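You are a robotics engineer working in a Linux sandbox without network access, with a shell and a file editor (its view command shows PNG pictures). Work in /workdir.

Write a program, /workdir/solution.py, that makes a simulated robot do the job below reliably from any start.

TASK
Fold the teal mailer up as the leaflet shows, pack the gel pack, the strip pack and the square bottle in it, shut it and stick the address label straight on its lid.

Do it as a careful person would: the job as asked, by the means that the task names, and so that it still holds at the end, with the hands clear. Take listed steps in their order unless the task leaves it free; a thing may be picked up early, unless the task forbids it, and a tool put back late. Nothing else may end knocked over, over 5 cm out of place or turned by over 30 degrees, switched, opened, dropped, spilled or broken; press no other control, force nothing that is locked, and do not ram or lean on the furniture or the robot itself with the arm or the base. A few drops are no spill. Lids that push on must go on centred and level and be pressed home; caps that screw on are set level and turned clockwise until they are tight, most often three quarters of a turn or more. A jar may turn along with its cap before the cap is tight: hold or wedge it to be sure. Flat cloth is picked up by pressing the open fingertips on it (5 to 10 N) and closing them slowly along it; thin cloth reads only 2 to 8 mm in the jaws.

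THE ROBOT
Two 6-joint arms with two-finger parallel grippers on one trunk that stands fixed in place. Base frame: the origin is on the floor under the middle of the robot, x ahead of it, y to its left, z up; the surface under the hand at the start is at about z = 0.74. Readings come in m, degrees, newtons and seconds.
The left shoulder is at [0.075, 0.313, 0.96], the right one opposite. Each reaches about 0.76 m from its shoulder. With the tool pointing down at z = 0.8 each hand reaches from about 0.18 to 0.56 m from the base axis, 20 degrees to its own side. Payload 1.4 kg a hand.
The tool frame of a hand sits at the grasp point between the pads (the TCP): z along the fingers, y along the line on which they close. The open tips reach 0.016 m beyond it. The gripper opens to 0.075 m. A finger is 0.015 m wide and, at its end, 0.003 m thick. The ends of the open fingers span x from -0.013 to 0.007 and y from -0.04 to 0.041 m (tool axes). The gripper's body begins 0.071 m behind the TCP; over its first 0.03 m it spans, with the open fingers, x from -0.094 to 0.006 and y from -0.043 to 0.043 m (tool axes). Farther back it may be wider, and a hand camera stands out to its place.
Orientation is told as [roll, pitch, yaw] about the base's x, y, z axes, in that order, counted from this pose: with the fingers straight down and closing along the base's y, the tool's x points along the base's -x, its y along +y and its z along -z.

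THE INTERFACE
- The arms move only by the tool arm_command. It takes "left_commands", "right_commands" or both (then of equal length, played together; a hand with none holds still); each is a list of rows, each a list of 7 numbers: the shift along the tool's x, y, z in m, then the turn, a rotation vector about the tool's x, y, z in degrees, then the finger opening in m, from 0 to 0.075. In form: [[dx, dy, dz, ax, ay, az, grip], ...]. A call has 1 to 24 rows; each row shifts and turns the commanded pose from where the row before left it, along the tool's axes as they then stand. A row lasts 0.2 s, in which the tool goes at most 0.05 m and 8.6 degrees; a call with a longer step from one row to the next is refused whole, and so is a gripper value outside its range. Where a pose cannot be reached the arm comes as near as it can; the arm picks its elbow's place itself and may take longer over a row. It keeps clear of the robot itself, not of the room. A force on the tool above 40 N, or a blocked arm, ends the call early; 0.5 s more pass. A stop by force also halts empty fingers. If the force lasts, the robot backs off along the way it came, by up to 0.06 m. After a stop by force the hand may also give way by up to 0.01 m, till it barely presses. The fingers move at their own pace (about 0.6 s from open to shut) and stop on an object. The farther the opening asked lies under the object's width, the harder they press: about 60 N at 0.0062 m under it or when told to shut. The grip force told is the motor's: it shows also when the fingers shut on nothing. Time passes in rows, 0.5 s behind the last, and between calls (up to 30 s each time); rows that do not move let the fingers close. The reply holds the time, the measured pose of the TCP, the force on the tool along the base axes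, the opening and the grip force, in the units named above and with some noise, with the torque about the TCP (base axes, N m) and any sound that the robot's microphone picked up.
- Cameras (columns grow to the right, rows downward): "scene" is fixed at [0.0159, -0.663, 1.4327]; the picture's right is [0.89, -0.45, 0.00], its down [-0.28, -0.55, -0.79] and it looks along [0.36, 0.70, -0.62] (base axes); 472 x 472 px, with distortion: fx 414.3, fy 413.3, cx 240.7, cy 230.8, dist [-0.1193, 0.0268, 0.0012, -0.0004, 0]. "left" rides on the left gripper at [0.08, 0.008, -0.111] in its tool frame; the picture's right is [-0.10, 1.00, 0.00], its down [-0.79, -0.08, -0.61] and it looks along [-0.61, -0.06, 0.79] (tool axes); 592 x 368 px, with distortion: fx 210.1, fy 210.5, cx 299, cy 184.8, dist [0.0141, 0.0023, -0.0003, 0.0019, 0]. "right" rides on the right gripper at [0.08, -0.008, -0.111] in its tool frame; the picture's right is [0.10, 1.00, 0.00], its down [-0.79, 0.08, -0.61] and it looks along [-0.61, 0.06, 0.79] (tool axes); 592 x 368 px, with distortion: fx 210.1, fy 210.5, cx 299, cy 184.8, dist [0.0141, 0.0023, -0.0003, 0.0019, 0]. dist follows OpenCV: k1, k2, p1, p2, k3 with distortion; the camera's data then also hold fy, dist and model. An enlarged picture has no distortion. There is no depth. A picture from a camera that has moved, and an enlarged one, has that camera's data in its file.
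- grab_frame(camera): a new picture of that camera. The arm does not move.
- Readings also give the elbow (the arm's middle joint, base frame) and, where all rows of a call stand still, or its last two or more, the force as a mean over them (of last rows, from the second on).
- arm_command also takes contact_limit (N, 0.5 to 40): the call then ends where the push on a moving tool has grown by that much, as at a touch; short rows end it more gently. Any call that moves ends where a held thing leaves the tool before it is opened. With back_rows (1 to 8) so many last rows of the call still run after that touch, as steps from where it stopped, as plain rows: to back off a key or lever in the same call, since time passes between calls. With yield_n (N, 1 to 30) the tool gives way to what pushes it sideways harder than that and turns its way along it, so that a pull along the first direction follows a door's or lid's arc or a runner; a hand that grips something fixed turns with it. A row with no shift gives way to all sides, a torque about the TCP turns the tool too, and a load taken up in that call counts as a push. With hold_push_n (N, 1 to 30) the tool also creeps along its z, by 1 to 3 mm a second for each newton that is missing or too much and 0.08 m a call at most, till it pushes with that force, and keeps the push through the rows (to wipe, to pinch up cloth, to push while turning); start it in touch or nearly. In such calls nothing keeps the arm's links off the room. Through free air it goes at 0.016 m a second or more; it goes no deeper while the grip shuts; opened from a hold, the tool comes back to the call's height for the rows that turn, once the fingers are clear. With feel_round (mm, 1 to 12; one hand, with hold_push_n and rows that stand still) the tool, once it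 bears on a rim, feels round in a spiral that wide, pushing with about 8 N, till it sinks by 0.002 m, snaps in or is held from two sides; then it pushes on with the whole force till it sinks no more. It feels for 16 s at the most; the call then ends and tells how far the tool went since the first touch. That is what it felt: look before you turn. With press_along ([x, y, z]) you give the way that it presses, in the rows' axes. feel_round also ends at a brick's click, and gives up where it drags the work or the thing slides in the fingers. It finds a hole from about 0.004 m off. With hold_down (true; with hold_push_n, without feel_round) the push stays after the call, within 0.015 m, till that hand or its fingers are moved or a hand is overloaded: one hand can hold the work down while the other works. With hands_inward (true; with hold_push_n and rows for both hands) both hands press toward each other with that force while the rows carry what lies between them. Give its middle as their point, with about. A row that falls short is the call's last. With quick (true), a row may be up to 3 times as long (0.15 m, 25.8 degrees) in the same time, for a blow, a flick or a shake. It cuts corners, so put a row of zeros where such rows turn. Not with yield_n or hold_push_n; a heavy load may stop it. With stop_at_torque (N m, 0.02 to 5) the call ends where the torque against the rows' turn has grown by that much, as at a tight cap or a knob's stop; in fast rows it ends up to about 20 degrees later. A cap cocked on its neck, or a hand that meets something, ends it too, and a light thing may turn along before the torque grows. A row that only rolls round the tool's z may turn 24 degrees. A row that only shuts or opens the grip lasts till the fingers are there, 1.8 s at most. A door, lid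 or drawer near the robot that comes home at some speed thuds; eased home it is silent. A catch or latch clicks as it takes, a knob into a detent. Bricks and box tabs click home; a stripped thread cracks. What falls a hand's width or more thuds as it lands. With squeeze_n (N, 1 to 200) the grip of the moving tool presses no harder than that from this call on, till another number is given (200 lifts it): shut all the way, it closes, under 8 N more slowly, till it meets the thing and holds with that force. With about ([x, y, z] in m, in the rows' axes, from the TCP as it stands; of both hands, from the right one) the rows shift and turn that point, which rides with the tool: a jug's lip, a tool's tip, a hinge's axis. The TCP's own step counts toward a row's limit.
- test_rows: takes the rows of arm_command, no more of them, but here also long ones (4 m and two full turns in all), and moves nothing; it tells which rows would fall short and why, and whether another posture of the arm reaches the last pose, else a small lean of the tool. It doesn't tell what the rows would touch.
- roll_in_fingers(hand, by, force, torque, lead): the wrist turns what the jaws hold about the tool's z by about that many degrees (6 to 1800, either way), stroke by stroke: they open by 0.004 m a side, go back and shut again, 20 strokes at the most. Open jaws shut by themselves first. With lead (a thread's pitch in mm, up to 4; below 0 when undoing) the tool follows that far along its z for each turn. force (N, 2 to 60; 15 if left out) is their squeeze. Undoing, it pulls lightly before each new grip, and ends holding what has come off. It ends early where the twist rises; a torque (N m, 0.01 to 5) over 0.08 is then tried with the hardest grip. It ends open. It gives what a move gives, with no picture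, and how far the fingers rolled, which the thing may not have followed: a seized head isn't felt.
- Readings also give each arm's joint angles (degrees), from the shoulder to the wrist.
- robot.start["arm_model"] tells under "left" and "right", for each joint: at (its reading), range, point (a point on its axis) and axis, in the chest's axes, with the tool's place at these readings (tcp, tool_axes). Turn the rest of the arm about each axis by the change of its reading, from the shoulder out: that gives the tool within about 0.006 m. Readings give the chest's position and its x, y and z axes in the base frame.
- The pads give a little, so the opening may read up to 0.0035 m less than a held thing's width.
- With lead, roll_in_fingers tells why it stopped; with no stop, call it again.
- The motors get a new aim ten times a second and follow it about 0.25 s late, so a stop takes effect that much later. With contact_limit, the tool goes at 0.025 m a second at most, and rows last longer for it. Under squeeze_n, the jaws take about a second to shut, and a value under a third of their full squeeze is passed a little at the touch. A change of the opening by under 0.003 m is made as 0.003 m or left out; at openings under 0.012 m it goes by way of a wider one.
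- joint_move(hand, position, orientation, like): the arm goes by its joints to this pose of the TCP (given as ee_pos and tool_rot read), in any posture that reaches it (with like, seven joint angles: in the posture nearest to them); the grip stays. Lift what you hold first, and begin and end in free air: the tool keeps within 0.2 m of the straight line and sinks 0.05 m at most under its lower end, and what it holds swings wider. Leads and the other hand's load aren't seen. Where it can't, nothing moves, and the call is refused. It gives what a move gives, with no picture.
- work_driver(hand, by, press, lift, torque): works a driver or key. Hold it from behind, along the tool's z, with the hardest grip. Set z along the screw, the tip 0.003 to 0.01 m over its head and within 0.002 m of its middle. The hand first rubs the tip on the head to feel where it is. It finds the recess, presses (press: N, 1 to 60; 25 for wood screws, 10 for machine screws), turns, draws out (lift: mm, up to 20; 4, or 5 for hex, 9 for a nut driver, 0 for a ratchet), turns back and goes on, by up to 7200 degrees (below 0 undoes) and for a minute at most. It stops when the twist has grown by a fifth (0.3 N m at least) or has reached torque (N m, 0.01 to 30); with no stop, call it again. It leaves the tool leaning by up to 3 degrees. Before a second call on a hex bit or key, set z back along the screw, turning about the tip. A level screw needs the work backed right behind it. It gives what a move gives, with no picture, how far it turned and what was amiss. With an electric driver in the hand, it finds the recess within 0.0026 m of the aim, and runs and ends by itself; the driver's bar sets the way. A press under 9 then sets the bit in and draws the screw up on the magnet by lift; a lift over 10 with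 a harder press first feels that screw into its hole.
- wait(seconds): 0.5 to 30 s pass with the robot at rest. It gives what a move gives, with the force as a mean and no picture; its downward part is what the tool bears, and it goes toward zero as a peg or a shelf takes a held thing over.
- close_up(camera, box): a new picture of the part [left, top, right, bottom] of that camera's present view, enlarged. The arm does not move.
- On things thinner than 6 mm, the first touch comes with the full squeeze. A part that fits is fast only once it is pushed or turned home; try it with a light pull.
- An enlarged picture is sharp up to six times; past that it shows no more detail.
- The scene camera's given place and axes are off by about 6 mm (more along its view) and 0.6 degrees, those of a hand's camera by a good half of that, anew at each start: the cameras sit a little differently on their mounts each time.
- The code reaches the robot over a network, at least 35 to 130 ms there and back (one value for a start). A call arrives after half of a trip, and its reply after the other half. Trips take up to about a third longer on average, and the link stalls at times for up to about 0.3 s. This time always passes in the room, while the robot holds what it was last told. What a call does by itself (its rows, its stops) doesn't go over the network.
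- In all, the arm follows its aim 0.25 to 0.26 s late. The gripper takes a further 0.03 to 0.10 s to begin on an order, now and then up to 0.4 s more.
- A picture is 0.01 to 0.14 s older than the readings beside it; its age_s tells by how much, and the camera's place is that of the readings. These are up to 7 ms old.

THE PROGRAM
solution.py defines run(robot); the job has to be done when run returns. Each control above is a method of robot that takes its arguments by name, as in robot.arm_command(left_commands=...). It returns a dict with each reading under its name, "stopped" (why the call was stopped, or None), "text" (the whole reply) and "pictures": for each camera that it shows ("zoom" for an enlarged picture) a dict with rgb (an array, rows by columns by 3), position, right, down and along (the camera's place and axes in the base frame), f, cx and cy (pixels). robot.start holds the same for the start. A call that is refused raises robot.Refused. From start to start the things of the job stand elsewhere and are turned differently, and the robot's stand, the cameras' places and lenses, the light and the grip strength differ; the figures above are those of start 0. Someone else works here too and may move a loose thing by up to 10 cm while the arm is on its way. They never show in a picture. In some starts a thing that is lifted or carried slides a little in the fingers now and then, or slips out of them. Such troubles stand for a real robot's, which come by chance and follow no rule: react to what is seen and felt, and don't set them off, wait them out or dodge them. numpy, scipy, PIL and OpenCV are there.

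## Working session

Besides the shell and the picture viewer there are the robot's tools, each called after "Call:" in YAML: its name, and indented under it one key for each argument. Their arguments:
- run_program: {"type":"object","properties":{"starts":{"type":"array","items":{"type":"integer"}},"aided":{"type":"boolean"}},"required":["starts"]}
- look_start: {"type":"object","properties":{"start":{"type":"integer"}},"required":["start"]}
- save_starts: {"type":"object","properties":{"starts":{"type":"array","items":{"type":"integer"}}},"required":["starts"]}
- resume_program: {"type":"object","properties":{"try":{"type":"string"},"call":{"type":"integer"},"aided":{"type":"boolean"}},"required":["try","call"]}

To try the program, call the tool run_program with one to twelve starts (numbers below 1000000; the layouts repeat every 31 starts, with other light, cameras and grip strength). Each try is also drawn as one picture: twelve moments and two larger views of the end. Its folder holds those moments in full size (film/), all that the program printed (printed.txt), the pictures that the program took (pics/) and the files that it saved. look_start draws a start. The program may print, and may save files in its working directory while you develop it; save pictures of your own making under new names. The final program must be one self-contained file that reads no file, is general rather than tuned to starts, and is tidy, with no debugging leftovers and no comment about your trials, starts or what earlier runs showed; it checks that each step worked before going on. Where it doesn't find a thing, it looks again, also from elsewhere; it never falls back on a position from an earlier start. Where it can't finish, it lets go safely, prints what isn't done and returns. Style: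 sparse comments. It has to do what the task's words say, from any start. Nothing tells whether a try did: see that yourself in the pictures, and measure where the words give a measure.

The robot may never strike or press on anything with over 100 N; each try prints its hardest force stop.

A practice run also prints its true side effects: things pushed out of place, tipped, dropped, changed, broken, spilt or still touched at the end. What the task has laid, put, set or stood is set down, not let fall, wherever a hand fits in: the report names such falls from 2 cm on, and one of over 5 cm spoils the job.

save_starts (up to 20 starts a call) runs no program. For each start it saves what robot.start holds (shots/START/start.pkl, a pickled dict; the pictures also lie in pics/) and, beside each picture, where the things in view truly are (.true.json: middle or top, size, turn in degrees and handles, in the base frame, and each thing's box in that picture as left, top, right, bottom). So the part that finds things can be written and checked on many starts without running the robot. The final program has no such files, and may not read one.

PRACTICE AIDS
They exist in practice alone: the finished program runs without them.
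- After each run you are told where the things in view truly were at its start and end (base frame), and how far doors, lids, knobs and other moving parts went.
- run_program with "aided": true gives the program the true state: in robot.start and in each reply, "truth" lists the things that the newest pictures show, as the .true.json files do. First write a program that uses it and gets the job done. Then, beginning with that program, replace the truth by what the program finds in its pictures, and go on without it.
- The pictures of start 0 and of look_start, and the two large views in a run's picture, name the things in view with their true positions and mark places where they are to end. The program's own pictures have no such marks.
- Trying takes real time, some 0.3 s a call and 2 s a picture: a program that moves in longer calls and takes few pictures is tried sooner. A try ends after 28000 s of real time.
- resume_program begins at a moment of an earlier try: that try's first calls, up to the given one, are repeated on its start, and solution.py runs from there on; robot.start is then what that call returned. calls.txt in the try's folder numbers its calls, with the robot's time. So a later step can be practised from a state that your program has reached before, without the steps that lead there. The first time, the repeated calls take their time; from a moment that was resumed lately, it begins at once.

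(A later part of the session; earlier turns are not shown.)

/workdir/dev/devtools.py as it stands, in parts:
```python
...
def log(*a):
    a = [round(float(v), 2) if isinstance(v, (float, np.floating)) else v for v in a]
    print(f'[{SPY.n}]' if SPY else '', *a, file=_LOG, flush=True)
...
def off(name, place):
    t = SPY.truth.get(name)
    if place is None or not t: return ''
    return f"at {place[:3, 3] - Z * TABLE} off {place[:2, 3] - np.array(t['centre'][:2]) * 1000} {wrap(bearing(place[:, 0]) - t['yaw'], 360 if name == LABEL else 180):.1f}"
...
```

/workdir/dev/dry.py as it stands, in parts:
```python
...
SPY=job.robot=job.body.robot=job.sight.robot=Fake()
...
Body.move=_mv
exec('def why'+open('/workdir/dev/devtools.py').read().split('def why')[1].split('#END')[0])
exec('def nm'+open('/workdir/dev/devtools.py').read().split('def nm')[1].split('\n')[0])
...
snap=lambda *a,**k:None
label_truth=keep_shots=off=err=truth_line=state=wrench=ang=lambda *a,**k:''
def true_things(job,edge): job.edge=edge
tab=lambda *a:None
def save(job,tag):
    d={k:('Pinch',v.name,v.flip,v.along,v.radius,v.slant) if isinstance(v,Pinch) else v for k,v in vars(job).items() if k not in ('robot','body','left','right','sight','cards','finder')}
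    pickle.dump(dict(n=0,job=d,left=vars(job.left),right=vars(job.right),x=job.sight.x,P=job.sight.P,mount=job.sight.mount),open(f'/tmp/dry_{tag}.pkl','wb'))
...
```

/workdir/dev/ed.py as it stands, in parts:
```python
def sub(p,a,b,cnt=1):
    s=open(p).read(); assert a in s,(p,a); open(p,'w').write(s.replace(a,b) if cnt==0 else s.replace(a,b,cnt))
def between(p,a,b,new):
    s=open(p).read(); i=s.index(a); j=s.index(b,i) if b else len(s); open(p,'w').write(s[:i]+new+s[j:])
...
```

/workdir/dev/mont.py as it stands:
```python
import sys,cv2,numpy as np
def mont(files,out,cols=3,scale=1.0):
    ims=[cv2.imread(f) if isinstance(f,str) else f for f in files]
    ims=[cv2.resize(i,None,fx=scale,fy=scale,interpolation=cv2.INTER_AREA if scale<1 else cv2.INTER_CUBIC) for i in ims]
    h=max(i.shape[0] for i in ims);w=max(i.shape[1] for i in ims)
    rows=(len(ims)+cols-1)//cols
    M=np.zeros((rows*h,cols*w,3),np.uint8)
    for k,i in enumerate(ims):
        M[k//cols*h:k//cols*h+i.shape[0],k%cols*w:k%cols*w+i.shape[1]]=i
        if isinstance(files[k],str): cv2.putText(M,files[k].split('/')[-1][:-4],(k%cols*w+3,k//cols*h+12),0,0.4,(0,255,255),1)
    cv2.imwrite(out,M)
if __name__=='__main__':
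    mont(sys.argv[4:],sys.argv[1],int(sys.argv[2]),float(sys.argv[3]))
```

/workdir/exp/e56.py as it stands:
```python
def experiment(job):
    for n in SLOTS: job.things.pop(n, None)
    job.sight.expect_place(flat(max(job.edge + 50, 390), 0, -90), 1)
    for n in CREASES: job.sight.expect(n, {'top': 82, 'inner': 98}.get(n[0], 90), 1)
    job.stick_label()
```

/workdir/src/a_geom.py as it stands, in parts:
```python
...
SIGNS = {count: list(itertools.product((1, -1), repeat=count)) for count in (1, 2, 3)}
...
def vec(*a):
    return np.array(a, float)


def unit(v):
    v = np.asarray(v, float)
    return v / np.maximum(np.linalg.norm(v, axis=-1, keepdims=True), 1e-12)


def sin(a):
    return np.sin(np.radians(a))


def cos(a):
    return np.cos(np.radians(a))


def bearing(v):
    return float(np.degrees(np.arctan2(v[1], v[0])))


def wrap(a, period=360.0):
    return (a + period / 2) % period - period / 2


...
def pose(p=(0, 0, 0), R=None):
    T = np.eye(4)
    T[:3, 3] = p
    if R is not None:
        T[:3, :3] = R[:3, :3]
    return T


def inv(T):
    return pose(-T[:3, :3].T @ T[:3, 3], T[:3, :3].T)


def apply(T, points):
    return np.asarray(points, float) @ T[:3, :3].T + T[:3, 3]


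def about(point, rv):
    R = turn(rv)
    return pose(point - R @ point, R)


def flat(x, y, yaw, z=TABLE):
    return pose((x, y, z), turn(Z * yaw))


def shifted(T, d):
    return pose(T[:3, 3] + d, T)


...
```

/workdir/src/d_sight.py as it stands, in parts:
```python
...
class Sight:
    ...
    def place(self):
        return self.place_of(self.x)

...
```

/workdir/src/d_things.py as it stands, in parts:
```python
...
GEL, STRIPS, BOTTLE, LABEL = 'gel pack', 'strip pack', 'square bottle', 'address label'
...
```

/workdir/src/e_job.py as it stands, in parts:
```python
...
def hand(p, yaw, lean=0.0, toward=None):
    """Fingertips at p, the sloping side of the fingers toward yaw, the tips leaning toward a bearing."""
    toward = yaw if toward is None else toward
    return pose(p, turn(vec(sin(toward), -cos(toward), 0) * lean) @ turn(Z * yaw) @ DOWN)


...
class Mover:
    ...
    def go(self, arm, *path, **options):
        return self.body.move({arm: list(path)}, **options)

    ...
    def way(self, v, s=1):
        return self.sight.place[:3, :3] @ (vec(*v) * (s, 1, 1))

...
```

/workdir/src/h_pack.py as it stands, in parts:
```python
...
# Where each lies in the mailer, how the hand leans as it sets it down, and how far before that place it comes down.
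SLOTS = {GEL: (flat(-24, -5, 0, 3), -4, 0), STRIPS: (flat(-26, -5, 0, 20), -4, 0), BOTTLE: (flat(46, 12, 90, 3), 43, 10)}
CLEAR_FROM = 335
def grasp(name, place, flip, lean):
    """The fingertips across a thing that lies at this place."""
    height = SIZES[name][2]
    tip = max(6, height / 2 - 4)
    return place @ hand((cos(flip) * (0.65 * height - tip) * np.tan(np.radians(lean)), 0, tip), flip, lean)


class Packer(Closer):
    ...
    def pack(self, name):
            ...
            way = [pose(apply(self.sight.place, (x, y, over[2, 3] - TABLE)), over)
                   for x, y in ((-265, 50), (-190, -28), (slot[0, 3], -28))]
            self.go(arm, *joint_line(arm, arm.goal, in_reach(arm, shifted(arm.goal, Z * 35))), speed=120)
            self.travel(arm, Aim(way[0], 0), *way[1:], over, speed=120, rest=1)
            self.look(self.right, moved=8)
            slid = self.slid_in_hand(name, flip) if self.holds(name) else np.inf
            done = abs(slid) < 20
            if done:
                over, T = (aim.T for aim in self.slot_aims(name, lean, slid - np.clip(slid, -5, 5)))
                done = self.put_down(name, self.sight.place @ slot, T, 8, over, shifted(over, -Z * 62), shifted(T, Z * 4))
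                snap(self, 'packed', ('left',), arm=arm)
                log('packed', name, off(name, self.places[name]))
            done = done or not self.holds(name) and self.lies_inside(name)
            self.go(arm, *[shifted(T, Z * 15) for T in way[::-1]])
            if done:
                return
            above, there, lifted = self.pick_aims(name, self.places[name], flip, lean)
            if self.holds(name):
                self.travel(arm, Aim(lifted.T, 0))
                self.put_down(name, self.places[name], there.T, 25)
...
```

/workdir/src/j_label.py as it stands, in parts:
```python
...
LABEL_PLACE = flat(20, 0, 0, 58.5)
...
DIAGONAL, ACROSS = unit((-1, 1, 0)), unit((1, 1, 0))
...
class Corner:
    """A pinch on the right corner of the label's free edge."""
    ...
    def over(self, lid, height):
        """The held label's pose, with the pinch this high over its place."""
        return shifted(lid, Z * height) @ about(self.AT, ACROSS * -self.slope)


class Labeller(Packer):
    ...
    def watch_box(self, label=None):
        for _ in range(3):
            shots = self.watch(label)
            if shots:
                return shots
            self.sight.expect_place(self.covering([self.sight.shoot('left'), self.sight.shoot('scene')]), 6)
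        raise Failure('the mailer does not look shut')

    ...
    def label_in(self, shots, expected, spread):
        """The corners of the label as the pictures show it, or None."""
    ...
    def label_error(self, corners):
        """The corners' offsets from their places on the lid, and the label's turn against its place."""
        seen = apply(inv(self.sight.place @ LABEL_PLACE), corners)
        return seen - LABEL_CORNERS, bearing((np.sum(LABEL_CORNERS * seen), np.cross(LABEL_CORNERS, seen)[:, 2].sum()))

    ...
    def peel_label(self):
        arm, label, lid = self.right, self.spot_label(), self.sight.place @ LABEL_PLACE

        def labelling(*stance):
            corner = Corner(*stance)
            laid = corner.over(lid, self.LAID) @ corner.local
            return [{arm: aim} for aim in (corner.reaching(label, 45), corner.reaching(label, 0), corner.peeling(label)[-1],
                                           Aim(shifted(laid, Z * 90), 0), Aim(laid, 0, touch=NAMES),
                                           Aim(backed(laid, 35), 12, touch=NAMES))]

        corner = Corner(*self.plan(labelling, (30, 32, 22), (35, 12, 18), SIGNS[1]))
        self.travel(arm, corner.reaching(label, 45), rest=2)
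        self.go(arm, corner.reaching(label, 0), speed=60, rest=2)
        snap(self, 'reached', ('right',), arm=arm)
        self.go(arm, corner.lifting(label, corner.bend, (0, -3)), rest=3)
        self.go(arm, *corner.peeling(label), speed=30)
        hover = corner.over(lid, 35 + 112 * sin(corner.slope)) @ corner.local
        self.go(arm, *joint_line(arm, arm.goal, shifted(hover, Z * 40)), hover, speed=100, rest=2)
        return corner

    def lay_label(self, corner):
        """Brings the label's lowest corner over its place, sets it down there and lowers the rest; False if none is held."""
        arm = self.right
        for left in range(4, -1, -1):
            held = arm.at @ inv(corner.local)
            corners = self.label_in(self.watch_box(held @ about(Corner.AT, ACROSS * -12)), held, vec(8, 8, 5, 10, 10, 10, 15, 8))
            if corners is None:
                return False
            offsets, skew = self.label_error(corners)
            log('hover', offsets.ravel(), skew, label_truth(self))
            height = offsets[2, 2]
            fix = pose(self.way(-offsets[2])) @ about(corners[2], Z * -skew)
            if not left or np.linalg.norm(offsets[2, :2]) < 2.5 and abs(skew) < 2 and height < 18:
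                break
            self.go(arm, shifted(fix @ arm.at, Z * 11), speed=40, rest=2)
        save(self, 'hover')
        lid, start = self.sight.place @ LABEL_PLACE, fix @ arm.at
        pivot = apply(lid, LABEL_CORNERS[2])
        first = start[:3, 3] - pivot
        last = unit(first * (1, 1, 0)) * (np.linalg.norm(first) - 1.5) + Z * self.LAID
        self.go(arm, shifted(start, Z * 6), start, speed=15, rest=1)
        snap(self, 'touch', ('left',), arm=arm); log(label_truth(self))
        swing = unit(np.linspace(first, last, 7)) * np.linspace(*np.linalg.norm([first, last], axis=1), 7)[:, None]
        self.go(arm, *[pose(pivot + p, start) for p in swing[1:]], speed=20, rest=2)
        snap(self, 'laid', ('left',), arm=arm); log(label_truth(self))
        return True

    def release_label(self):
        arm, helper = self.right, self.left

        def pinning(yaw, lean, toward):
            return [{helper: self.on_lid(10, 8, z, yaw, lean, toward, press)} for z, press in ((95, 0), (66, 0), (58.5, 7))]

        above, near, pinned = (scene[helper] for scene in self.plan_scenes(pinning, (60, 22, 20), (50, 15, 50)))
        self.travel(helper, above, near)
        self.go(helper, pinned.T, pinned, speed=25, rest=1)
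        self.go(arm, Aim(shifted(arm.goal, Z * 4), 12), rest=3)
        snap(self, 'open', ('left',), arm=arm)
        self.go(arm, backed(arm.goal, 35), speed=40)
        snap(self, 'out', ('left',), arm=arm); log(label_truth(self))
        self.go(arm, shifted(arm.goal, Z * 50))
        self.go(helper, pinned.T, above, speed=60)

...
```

```bash
cd /workdir; for s in 16 13 4 8 3; do echo == $s; grep -E "\] (packed|squeezed|wing |lid[0-9]|down[0-9]|free|shut \[|corner)" runs/091_start$s/log.txt | sed -n '/packed/,$p' | sed -E 's/ (fe|be|o|t|i)[LR]=[0-9]+//g; s/ +/ /g; s/\[0\.[0-9]+, [-0-9.]+, 0.7[0-9]+\] [-0-9.]+//; s/\| . at.*//' | cut -c1-150 | tr '\n' ';' ; echo; done
```

```text
== 16
[467] packed  t0 lid=1 front=89 back=90 wL=1 ;[467] packed gel pack at [373.3 5. 3. ] off [-10.7 5. ] 0.7;[488] packed  t0 lid=1 wL=1 front=89 back=90 ;[488] packed strip pack at [372. 6.1 20. ] off [-10. -0.9] 0.5;[512] packed  t0 front=89 lid=1 back=90 ;[512] packed square bottle at [430.1 -39.3 3. ] off [-8.9 -0.3] 0.6;[552] squeezed  t0 wR=172 wL=1 back=91 ;[571] squeezed  t0 wR=172 wL=172 ;[575] wing  t0 wL=172 lid=1 wR=104 back=91 ;[606] corner  t0 wL=172 flap=115 lid=21 wR=103 ;[609] wing  t0 flap=113 lid=23 wR=103 wL=103 back=91 front=90 ;[611] lid28  t0 flap=108 lid=38 wR=103 wL=103 front=90 back=91 ;[613] lid36  t0 flap=108 lid=47 wR=103 front=90 wL=103 back=91 ;[615] lid44  t0 flap=108 lid=55 wR=103 front=90 wL=103 back=91 ;[617] lid52  t0 flap=106 lid=62 wR=103 front=90 wL=103 back=91 ;[619] lid58  t0 flap=105 lid=63 front=90 wR=103 wL=103 back=91 ;[621] lid64  t0 flap=110 lid=63 front=89 wR=103 wL=104 back=91 ;[623] lid69  t0 flap=115 lid=64 front=89 wR=103 back=91 wL=104 ;[625] down69  t0 flap=104 lid=63 front=89 wR=103 wL=104 back=91 ;[627] down72  t0 flap=104 lid=63 front=89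 wR=103 wL=104 ;[629] down81  t0 flap=104 lid=64 front=89 wR=103 wL=104 ;[631] down90  t0 flap=104 lid=65 front=89 wR=103 wL=106 ;[633] down90  t0 flap=103 lid=66 front=89 wR=103 wL=108 ;[637] free  t0 lid=91 front=89 flap=88 wL=134 wR=103 ;[644] shut  t0 wR=103 wL=134 | ;
== 13
[513] packed  t0 lid=1 front=90 back=90 wL=1 ;[513] packed gel pack at [381.7 17.6 3. ] off [-2.3 7.6] 1.1;[533] packed  t0 lid=1 wL=1 front=90 back=90 ;[533] packed strip pack at [380.5 19.5 20. ] off [0.5 9.5] 1.2;[553] packed  t0 front=90 lid=1 back=90 ;[553] packed square bottle at [437.7 -27.7 3. ] off [4.7 8.3] 1.3;[590] squeezed  t0 wR=172 wL=1 lid=-1 back=90 ;[611] squeezed  t0 wL=172 wR=172 ;[615] wing  t0 wL=172 lid=1 wR=104 back=91 ;[642] corner  t0 wL=172 flap=116 lid=22 wR=103 ;[645] wing  t0 flap=116 lid=22 wR=103 wL=109 back=91 front=90 ;[647] lid28  t0 flap=116 lid=31 wR=103 wL=108 back=91 front=90 ;[649] lid36  t0 flap=116 lid=38 wR=103 wL=108 front=90 back=91 ;[651] lid44  t0 flap=116 lid=46 wR=103 front=90 wL=108 back=91 ;[653] lid52  t0 flap=116 lid=54 wR=103 front=90 wL=108 back=91 ;[655] lid58  t0 flap=115 lid=59 wR=103 front=90 back=91 wL=104 ;[657] lid64  t0 flap=115 lid=63 front=90 wR=103 back=91 wL=103 ;[660] lid69  t0 flap=114 lid=64 front=90 wR=103 back=91 wL=104 ;[662] down69  t0 flap=105 lid=63 front=90 wR=103 wL=104 back=91 ;[664] down72  t0 flap=104 lid=63 front=89 wR=103 wL=104 back=91 ;[666] down81  t0 flap=104 lid=64 front=89 wR=103 wL=104 back=91 ;[668] down90  t0 flap=104 lid=65 front=89 wR=103 wL=106 back=91 ;[670] down90  t0 flap=104 lid=66 front=89 wR=103 wL=108 back=91 ;[674] free  t0 lid=91 front=89 flap=88 wR=103 wL=134 ;[681] shut  t0 wR=103 | ;
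== 4
[475] packed  t0 lid=2 front=91 back=90 wL=2 ;[475] packed gel pack at [366.4 15.8 3. ] off [ 1.4 -2.2] -0.6;[495] packed  t0 lid=2 front=91 wL=2 back=90 ;[495] packed strip pack at [364.9 17.1 20. ] off [1.9 0.1] -0.5;[515] packed  t0 front=91 lid=2 back=90 ;[515] packed square bottle at [426. -25.4 3. ] off [ 2. -3.4] -0.1;[555] squeezed  t0 wR=172 wL=2 back=90 ;[574] squeezed  t0 wR=172 wL=172 lid=1 ;[578] wing  t0 wL=172 lid=1 wR=104 back=90 ;[609] corner  t0 wL=172 flap=116 lid=20 wR=103 ;[612] wing  t0 flap=116 lid=20 wR=103 wL=103 back=91 front=90 ;[614] lid28  t0 flap=116 lid=31 wR=103 wL=103 back=91 front=90 ;[616] lid36  t0 flap=115 lid=41 wR=103 wL=103 front=90 back=91 ;[618] lid44  t0 flap=114 lid=50 wR=103 front=90 wL=103 back=91 ;[620] lid52  t0 flap=114 lid=58 wR=103 front=90 back=91 wL=103 ;[622] lid58  t0 flap=114 lid=65 front=90 wR=103 back=91 wL=100 ;[624] lid64  t0 flap=113 lid=70 front=90 wR=103 back=91 ;[626] lid69  t0 flap=110 lid=72 front=90 wR=103 back=91 ;[628] down69  t0 flap=103 lid=68 front=88 wR=103 back=91 ;[630] down72  t0 flap=102 lid=71 front=89 wR=103 back=91 ;[632] down81  t0 flap=95 lid=84 front=89 wR=103 back=91 ;[634] down90  t0 front=89 flap=88 lid=91 wR=103 back=91 ;[636] down90  t0 front=89 flap=88 lid=91 wR=103 back=91 ;[640] free  t0 lid=91 front=89 flap=88 wR=103 wL=91 ;[647] shut  t0 wR=103 | ;
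== 8
[413] packed  t0 front=89 back=89 ;[413] packed gel pack at [364.1 21.7 3. ] off [-13.9 1.7] -0.2;[433] packed  t0 front=89 back=89 ;[433] packed strip pack at [362.7 23.6 20. ] off [-14.3 1.6] -0.2;[454] packed  t0 front=89 back=89 wR=-1 ;[454] packed square bottle at [423.1 -20.7 3. ] off [-6.9 4.3] 0.1;[496] squeezed  t0 wR=172 lid=-2 back=90 ;[513] squeezed  t0 wR=172 wL=172 lid=-2 ;[517] wing  t0 wL=172 lid=-1 wR=104 back=90 ;[549] corner  t0 wL=172 flap=116 lid=21 wR=103 ;[552] wing  t0 flap=116 lid=22 wR=103 wL=108 back=91 front=90 ;[554] lid28  t0 flap=116 lid=33 wR=103 wL=104 front=90 back=91 ;[556] lid36  t0 flap=114 lid=44 wR=103 front=90 wL=103 back=91 ;[558] lid44  t0 flap=114 lid=52 wR=103 front=90 wL=103 back=91 ;[560] lid52  t0 flap=108 lid=59 wR=103 front=90 wL=103 back=91 ;[562] lid58  t0 flap=107 lid=64 front=90 wR=103 back=91 wL=100 ;[564] lid64  t0 flap=106 lid=69 front=90 wR=103 back=91 wL=90 ;[566] lid69  t0 flap=103 lid=72 front=90 wR=103 back=91 wL=88 ;[568] down69  t0 flap=104 lid=64 front=89 wR=103 back=91 wL=88 ;[570] down72  t0 flap=103 lid=67 front=89 wR=103 wL=88 back=91 ;[572] down81  t0 flap=99 lid=79 front=89 wR=103 back=91 wL=89 ;[574] down90  t0 front=89 flap=88 lid=91 wR=103 back=91 ;[576] down90  t0 front=89 flap=88 lid=91 wR=103 back=91 ;[580] free  t0 lid=91 front=89 flap=88 wR=103 wL=89 ;[585] shut  t0 wR=103 wL=89 | ;
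== 3
[395] packed  t0 lid=1 front=89 back=90 wL=2 ;[395] packed gel pack at [385. 4.9 3. ] off [1. 5.9] 0.7;[415] packed  t0 lid=1 wL=2 front=89 back=90 ;[415] packed strip pack at [383.7 6.1 20. ] off [0.7 4.1] 0.4;[436] packed  t0 front=89 lid=1 back=90 ;[436] packed square bottle at [440.1 -42.2 3. ] off [6.1 3.8] 1.6;[473] squeezed  t0 wR=172 wL=1 back=90 ;[493] squeezed  t0 wL=172 wR=172 lid=1 ;[497] wing  t0 wL=172 lid=2 wR=104 back=91 ;[523] corner  t0 wL=172 flap=116 lid=22 wR=103 back=91 ;[526] wing  t0 flap=116 lid=22 wR=103 wL=108 back=91 front=90 ;[528] lid28  t0 flap=116 lid=31 wR=103 wL=108 back=91 front=90 ;[530] lid36  t0 flap=116 lid=39 wR=103 wL=108 front=90 back=91 ;[532] lid44  t0 flap=116 lid=47 wR=103 wL=108 front=90 back=91 ;[534] lid52  t0 flap=116 lid=54 front=90 wR=103 wL=108 back=91 ;[536] lid58  t0 flap=115 lid=59 front=90 wR=103 wL=104 back=91 ;[538] lid64  t0 flap=114 lid=65 front=90 wR=103 wL=103 back=91 ;[540] lid69  t0 flap=112 lid=69 front=90 wR=103 wL=103 back=91 ;[542] down69  t0 flap=104 lid=67 front=89 wR=103 wL=103 back=91 ;[544] down72  t0 flap=104 lid=68 front=89 wR=103 wL=103 back=91 ;[546] down81  t0 flap=97 front=89 lid=81 wR=103 wL=103 ;[548] down90  t0 front=89 flap=88 lid=91 wR=103 wL=103 ;[550] down90  t0 front=89 flap=88 lid=91 wR=103 wL=103 ;[554] free  t0 lid=91 front=89 flap=88 wR=103 wL=103 ;[559] shut  t0 wR=103 wL=103 | ;
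```

```bash
cd /workdir; cat > dev/items.py <<'E'
import sys,re,numpy as np
for d in sys.argv[1:]:
    out=''
    for l in open(d+'/log.txt'):
        m=re.match(r'\[\d+\] packed \[(.*?)\] (\S+) t',l)
        if m: b=np.array([float(x) for x in m[1].split(',')][:2])*1000; a=np.radians(float(m[2]))
        m=re.match(r'\[\d+\] in hand \[(.*?)\]',l)
        if m: h=float(m[1].split()[0])
        m=re.match(r'\[\d+\] packed (\w+) \w+ at \[(.*?)\] off \[(.*?)\] (\S+)',l)
        if m:
            p=np.array(m[2].split()[:2],float)-np.array(m[3].split(),float)-b
            out+=f' {m[1]} X{p[0]*np.cos(a)+p[1]*np.sin(a):.0f} Y{-p[0]*np.sin(a)+p[1]*np.cos(a):.0f} (slid {h:.0f})'
    w=re.findall(r'free .*?wL=(\d+)',open(d+'/log.txt').read())
    print(d,out,w)
E
python3 dev/items.py runs/091_start*; rm -f pics/m.png; python3 dev/mont.py pics/m.png 3 1.0 $(for s in 16 13 4 8; do ls runs/091_start$s/s*packed.jpg | tail -2;  ls runs/091_start$s/s*lid44.jpg; done)
```

```text
runs/091_start11  gel X-24 Y-4 (slid -1) strip X-22 Y-4 (slid 4) square X42 Y9 (slid -7) []
runs/091_start13  gel X-24 Y-2 (slid 1) strip X-26 Y-5 (slid 0) square X42 Y9 (slid 2) ['134']
runs/091_start16  gel X-23 Y-7 (slid -1) strip X-29 Y-5 (slid 1) square X42 Y9 (slid -2) ['134']
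runs/091_start18  []
runs/091_start2  gel X-19 Y-4 (slid 0) strip X-24 Y-4 (slid 0) square X45 Y10 (slid -5) []
runs/091_start20  gel X-25 Y-2 (slid 0) strip X-20 Y-2 (slid 1) square X43 Y9 (slid 3) ['103']
runs/091_start23  gel X-24 Y-5 (slid 0) strip X-24 Y-5 (slid 0) square X45 Y9 (slid 0) ['103']
runs/091_start3  gel X-21 Y-5 (slid -1) strip X-24 Y-4 (slid 2) square X45 Y9 (slid 1) ['103']
runs/091_start30  gel X-24 Y-5 (slid 0) strip X-26 Y-5 (slid -2) square X43 Y8 (slid 0) ['103']
runs/091_start4  gel X-22 Y-4 (slid 2) strip X-23 Y-7 (slid 2) square X46 Y10 (slid -6) ['91']
runs/091_start7  gel X-27 Y2 (slid 2) strip X-24 Y-1 (slid 2) square X43 Y9 (slid 1) []
runs/091_start8  gel X-24 Y-4 (slid -0) strip X-26 Y-4 (slid -1) square X44 Y5 (slid 0) ['89']
```

View /workdir/pics/m.png

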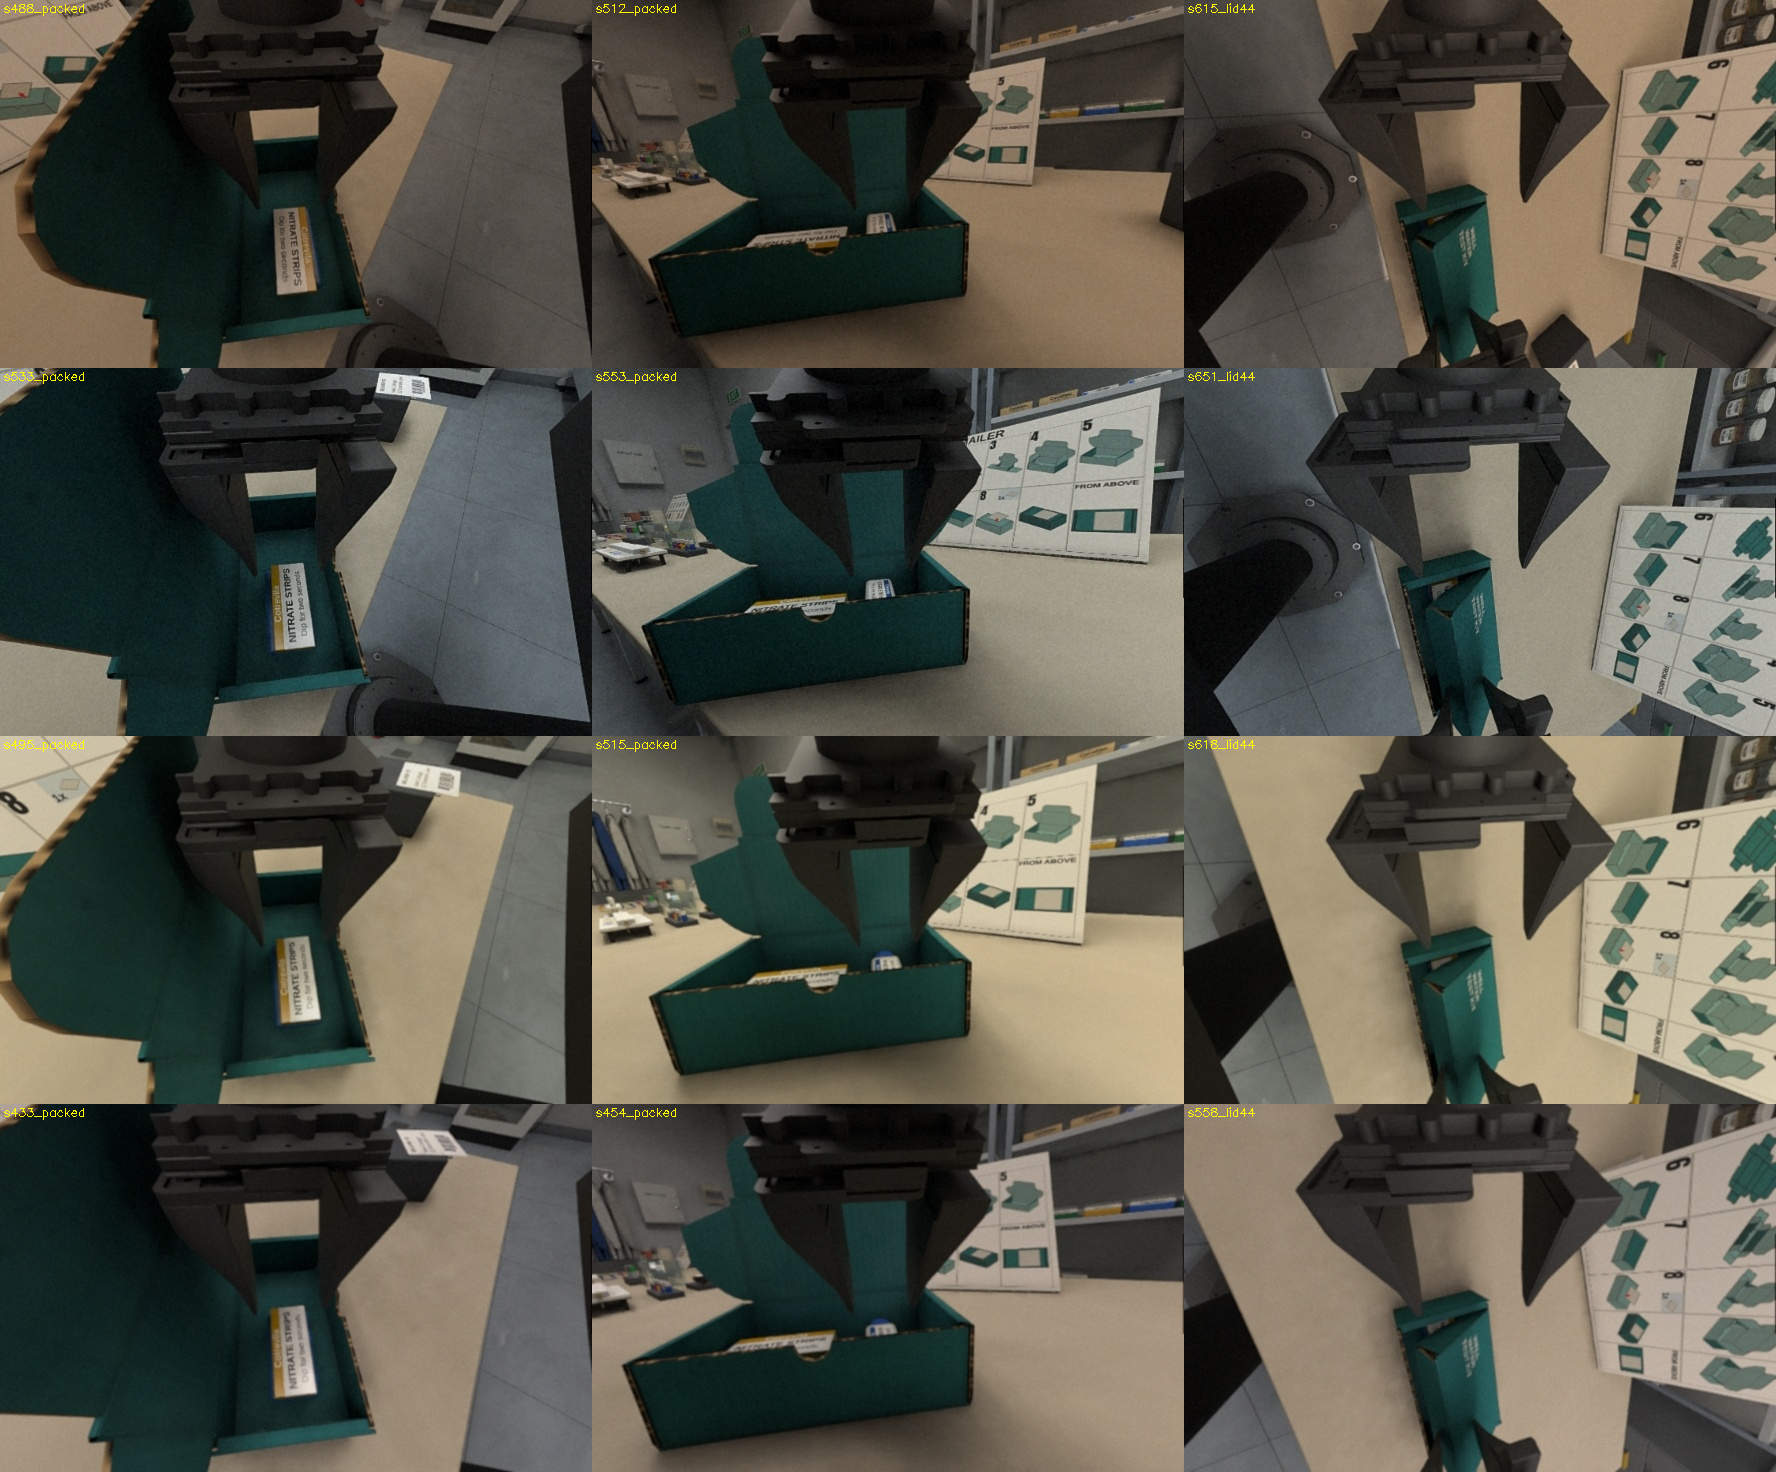

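```bash
cd /workdir; python3 - <<'E'
exec(open('/workdir/dev/ed.py').read())
T='/workdir/src/d_things.py';H='/workdir/src/h_pack.py';J='/workdir/src/j_label.py'
sub(H,"SLOTS = {GEL: (flat(-24, -5, 0, 3), -4, 0), STRIPS: (flat(-26, -5, 0, 20), -4, 0), BOTTLE: (flat(46, 12, 90, 3), 43, 10)}",
      "SLOTS = {GEL: (flat(-21, -5, 0, 3), -4, 0), STRIPS: (flat(-24, -5, 0, 20), -4, 0), BOTTLE: (flat(50, 12, 90, 3), 43, 10)}")
sub(H,'''    tip = max(6, height / 2 - 4)
    return place @ hand((cos(flip) * (0.65 * height - tip) * np.tan(np.radians(lean)), 0, tip), flip, lean)''',
'''    tip = max(6, height - 13)
    return place @ hand((cos(flip) * (height - tip) / 2 * np.tan(np.radians(lean)), 0, tip), flip, lean)''')
sub(H,"slid - np.clip(slid, -5, 5)","slid - np.clip(slid, -2, 2)")
sub(H,"self.sight.place @ slot, T, 8, over","self.sight.place @ slot, T, 6.5, over")
sub(H,"log('packed', name, off(name, self.places[name]))","log('packed', in_box())")
sub('/workdir/dev/devtools.py','#END','''def in_box():
    m = SPY.truth['teal mailer']; B = inv(flat(m['centre'][0] * 1000, m['centre'][1] * 1000, m['yaw']))
    return ' '.join(f"{n[:3]}{apply(B, np.array(t['centre']) * 1000).round()}{wrap(t['yaw'] - m['yaw'], 90):.0f}" for n, t in SPY.fresh.items() if n in SLOTS)
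#END''')
sub('/workdir/dev/dry.py',"tab=lambda *a:None","tab=lambda *a:None;in_box=lambda:''")
sub(J,'''        """The held label's pose, with the pinch this high over its place."""
        return shifted(lid, Z * height) @ about(self.AT, ACROSS * -self.slope)''','''        """The held label's pose, with the pinch this high over its place and the drooping top edge level."""
        return shifted(lid, Z * height) @ about(self.AT, X * -self.slope) @ about(self.AT, Y * 5)''')
sub(J,"corner.over(lid, 35 + 112 * sin(corner.slope))","corner.over(lid, 35 + 77 * sin(corner.slope))")
sub(J,"(30, 32, 22), (35, 12, 18), SIGNS[1]","(25, 32, 28), (30, 12, 18), SIGNS[1]")
between(J,"    def lay_label","    def release_label",'''    def lay_label(self, corner):
        """Brings the label's top edge over its place, sets it down there and lowers the rest; False if none is held."""
        arm = self.right
        for left in range(5, -1, -1):
            held = arm.at @ inv(corner.local)
            corners = self.label_in(self.watch_box(held @ about(Corner.AT, ACROSS * -12)), held, vec(8, 8, 5, 10, 10, 10, 15, 8))
            if corners is None:
                return False
            edge, pivot = corners[1:3].mean(0), apply(self.sight.place @ LABEL_PLACE, Y * 46)
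            twist = np.degrees(np.cross(unit(corners[1] - corners[2]), self.way(X)))
            start = pose(pivot - edge) @ about(edge, twist) @ arm.at
            log('hover', self.label_error(corners)[0].ravel(), self.sight.place[:3, :3].T @ twist, label_truth(self))
            if not left or np.linalg.norm((pivot - edge)[:2]) < 2.5 and np.linalg.norm(twist) < 1.5 and edge[2] < pivot[2] + 18:
                break
            self.go(arm, shifted(start, Z * 11), speed=40, rest=2)
        save(self, 'hover')
        self.go(arm, shifted(start, Z * 6), start, speed=15, rest=1)
        snap(self, 'touch', ('left',), arm=arm); log(label_truth(self))
        x, y, z = self.sight.place[:3, :3].T @ (start[:3, 3] - pivot)
        reach = np.linspace(0, -1.5, 7) + np.hypot(y, z)
        swing = np.linspace(bearing((-y, z)), bearing((reach[-1], self.LAID)), 7)
        self.go(arm, *[pose(pivot + self.way((x, -r * cos(a), r * sin(a))), start) for r, a in zip(reach, swing)], speed=20, rest=2)
        snap(self, 'laid', ('left',), arm=arm); log(label_truth(self))
        return True

''')
E
cat dev/dryall.sh; for k in 3 30 7 16 2 4 12 5; do python3 dev/dry.py exp/e56.py $k 2>&1 | grep -E "labelling|Error|NoRoom|hover" | cut -c1-130 | head -3; done
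```

```text
#!/bin/bash
# usage: dryall.sh exp threshold [layouts]
cd /workdir; e=$1; th=$2; shift; shift
export OMP_NUM_THREADS=1 OPENBLAS_NUM_THREADS=1
echo ${@:-$(seq 0 30)} | tr ' ' '\n' | xargs -P2 -I{} sh -c "python3 dev/dry.py $e {} > /tmp/dry_{}.txt 2>&1"
for k in ${@:-$(seq 0 30)}; do python3 - $k $th <<'P'
import sys,re
k,th=sys.argv[1],float(sys.argv[2]); L=open(f'/tmp/dry_{k}.txt').read().split('\n'); out=[]
for l in L:
    m=re.match(r'plan (\w+) \[(.*?)\] \[.*?\] ([\d.]+) ?(.*)',l)
    if m and float(m[3])>th: m[1]=="moving" and float(m[3])>20 or out.append(f"{m[1]}[{' '.join(m[2].replace('.','').split())}] {m[3]} {m[4]}")
    elif l.startswith('route') and float(l.split()[2])>3*th: out.append(re.sub(' +',' ',l))
    elif re.match(r'\w*(Failure|Error)',l): out.append('!! '+l)
print(k,'|'.join(out)[:600], '' if any('!!' in o for o in out) else L[-2][11:])
P
done
plan labelling [-1. 20. 30. 29.] [ 6. 58. 20. 50. 50. 50.] 0.0 
hover [ -0.    1.3  78.4  -0.3 -11.5  31.4  -0.7 -12.   30.6   0.    3.7  82.8] [-0.   0.5 -0.3] 
hover [ 0.5 12.8 58.   0.2  0.  11.  -0.2 -0.  11.   0.7 15.7 63.2] [ 0.  0. -0.] 
plan labelling [-1.  7. 31. 28.] [ 6. 61. 27. 50. 50. 50.] 0.0 
hover [ -0.    1.2  77.2  -0.3 -10.9  31.4  -0.7 -11.4  30.5   0.    3.6  81.6] [ 0.   0.5 -0.3] 
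hover [ 0.5 12.2 56.8  0.2  0.  11.  -0.2 -0.  11.   0.7 15.  62.1] [ 0.  0. -0.] 
plan labelling [ 1. 31. 30. 38.] [ 5. 33. 28. 50. 50. 50.] 0.13 
hover [ -0.    2.4  90.5  -0.3 -18.7  31.7  -0.7 -19.2  31.    0.    5.5  94.4] [ 0.   0.5 -0.4] 
hover [ 0.5 21.1 69.7  0.2  0.  11.  -0.2 -0.  11.   0.7 24.8 74.4] [ 0.  0. -0.] 
plan labelling [-1. -5. 32. 28.] [ 5. 63. 25. 50. 50. 50.] 0.01 
hover [ -0.    1.2  77.2  -0.3 -10.9  31.4  -0.7 -11.4  30.5   0.    3.6  81.6] [ 0.   0.5 -0.3] 
hover [ 0.5 12.2 56.8  0.2  0.  11.  -0.2 -0.  11.   0.7 15.  62.1] [-0.  0. -0.] 
plan labelling [-1. 25. 32. 29.] [13. 57. 20. 50. 50. 50.] 0.0 
hover [ -0.    1.4  79.   -0.3 -11.8  31.4  -0.7 -12.3  30.6   0.    3.8  83.4] [ 0.   0.5 -0.3] 
hover [ 0.5 13.2 58.6  0.2  0.  11.  -0.2 -0.  11.   0.7 16.1 63.8] [ 0.  0. -0.] 
plan labelling [ 1. 34. 30. 39.] [ 5. 31. 19. 50. 50. 50.] 0.06 
hover [ -0.    2.7  92.3  -0.3 -20.   31.8  -0.7 -20.6  31.1   0.    5.8  96.2] [ 0.   0.5 -0.4] 
hover [ 0.5 22.6 71.5  0.2  0.  11.  -0.2 -0.  11.   0.7 26.4 76.1] [-0.  0. -0.] 
plan labelling [-1. 25. 32. 28.] [ 6. 55. 20. 50. 50. 50.] 0.0 
hover [ -0.    1.2  77.2  -0.3 -10.9  31.4  -0.7 -11.4  30.5   0.    3.6  81.6] [ 0.   0.5 -0.3] 
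hover [ 0.5 12.2 56.8  0.2  0.  11.  -0.2 -0.  11.   0.7 15.  62.1] [-0.  0. -0.] 
plan labelling [-1. 25. 32. 29.] [ 9. 57. 20. 50. 50. 50.] 0.0 
hover [ -0.    1.4  79.   -0.3 -11.8  31.4  -0.7 -12.3  30.6   0.    3.8  83.4] [ 0.   0.5 -0.3] 
hover [ 0.5 13.2 58.6  0.2  0.  11.  -0.2 -0.  11.   0.7 16.1 63.8] [ 0.  0. -0.] 
```

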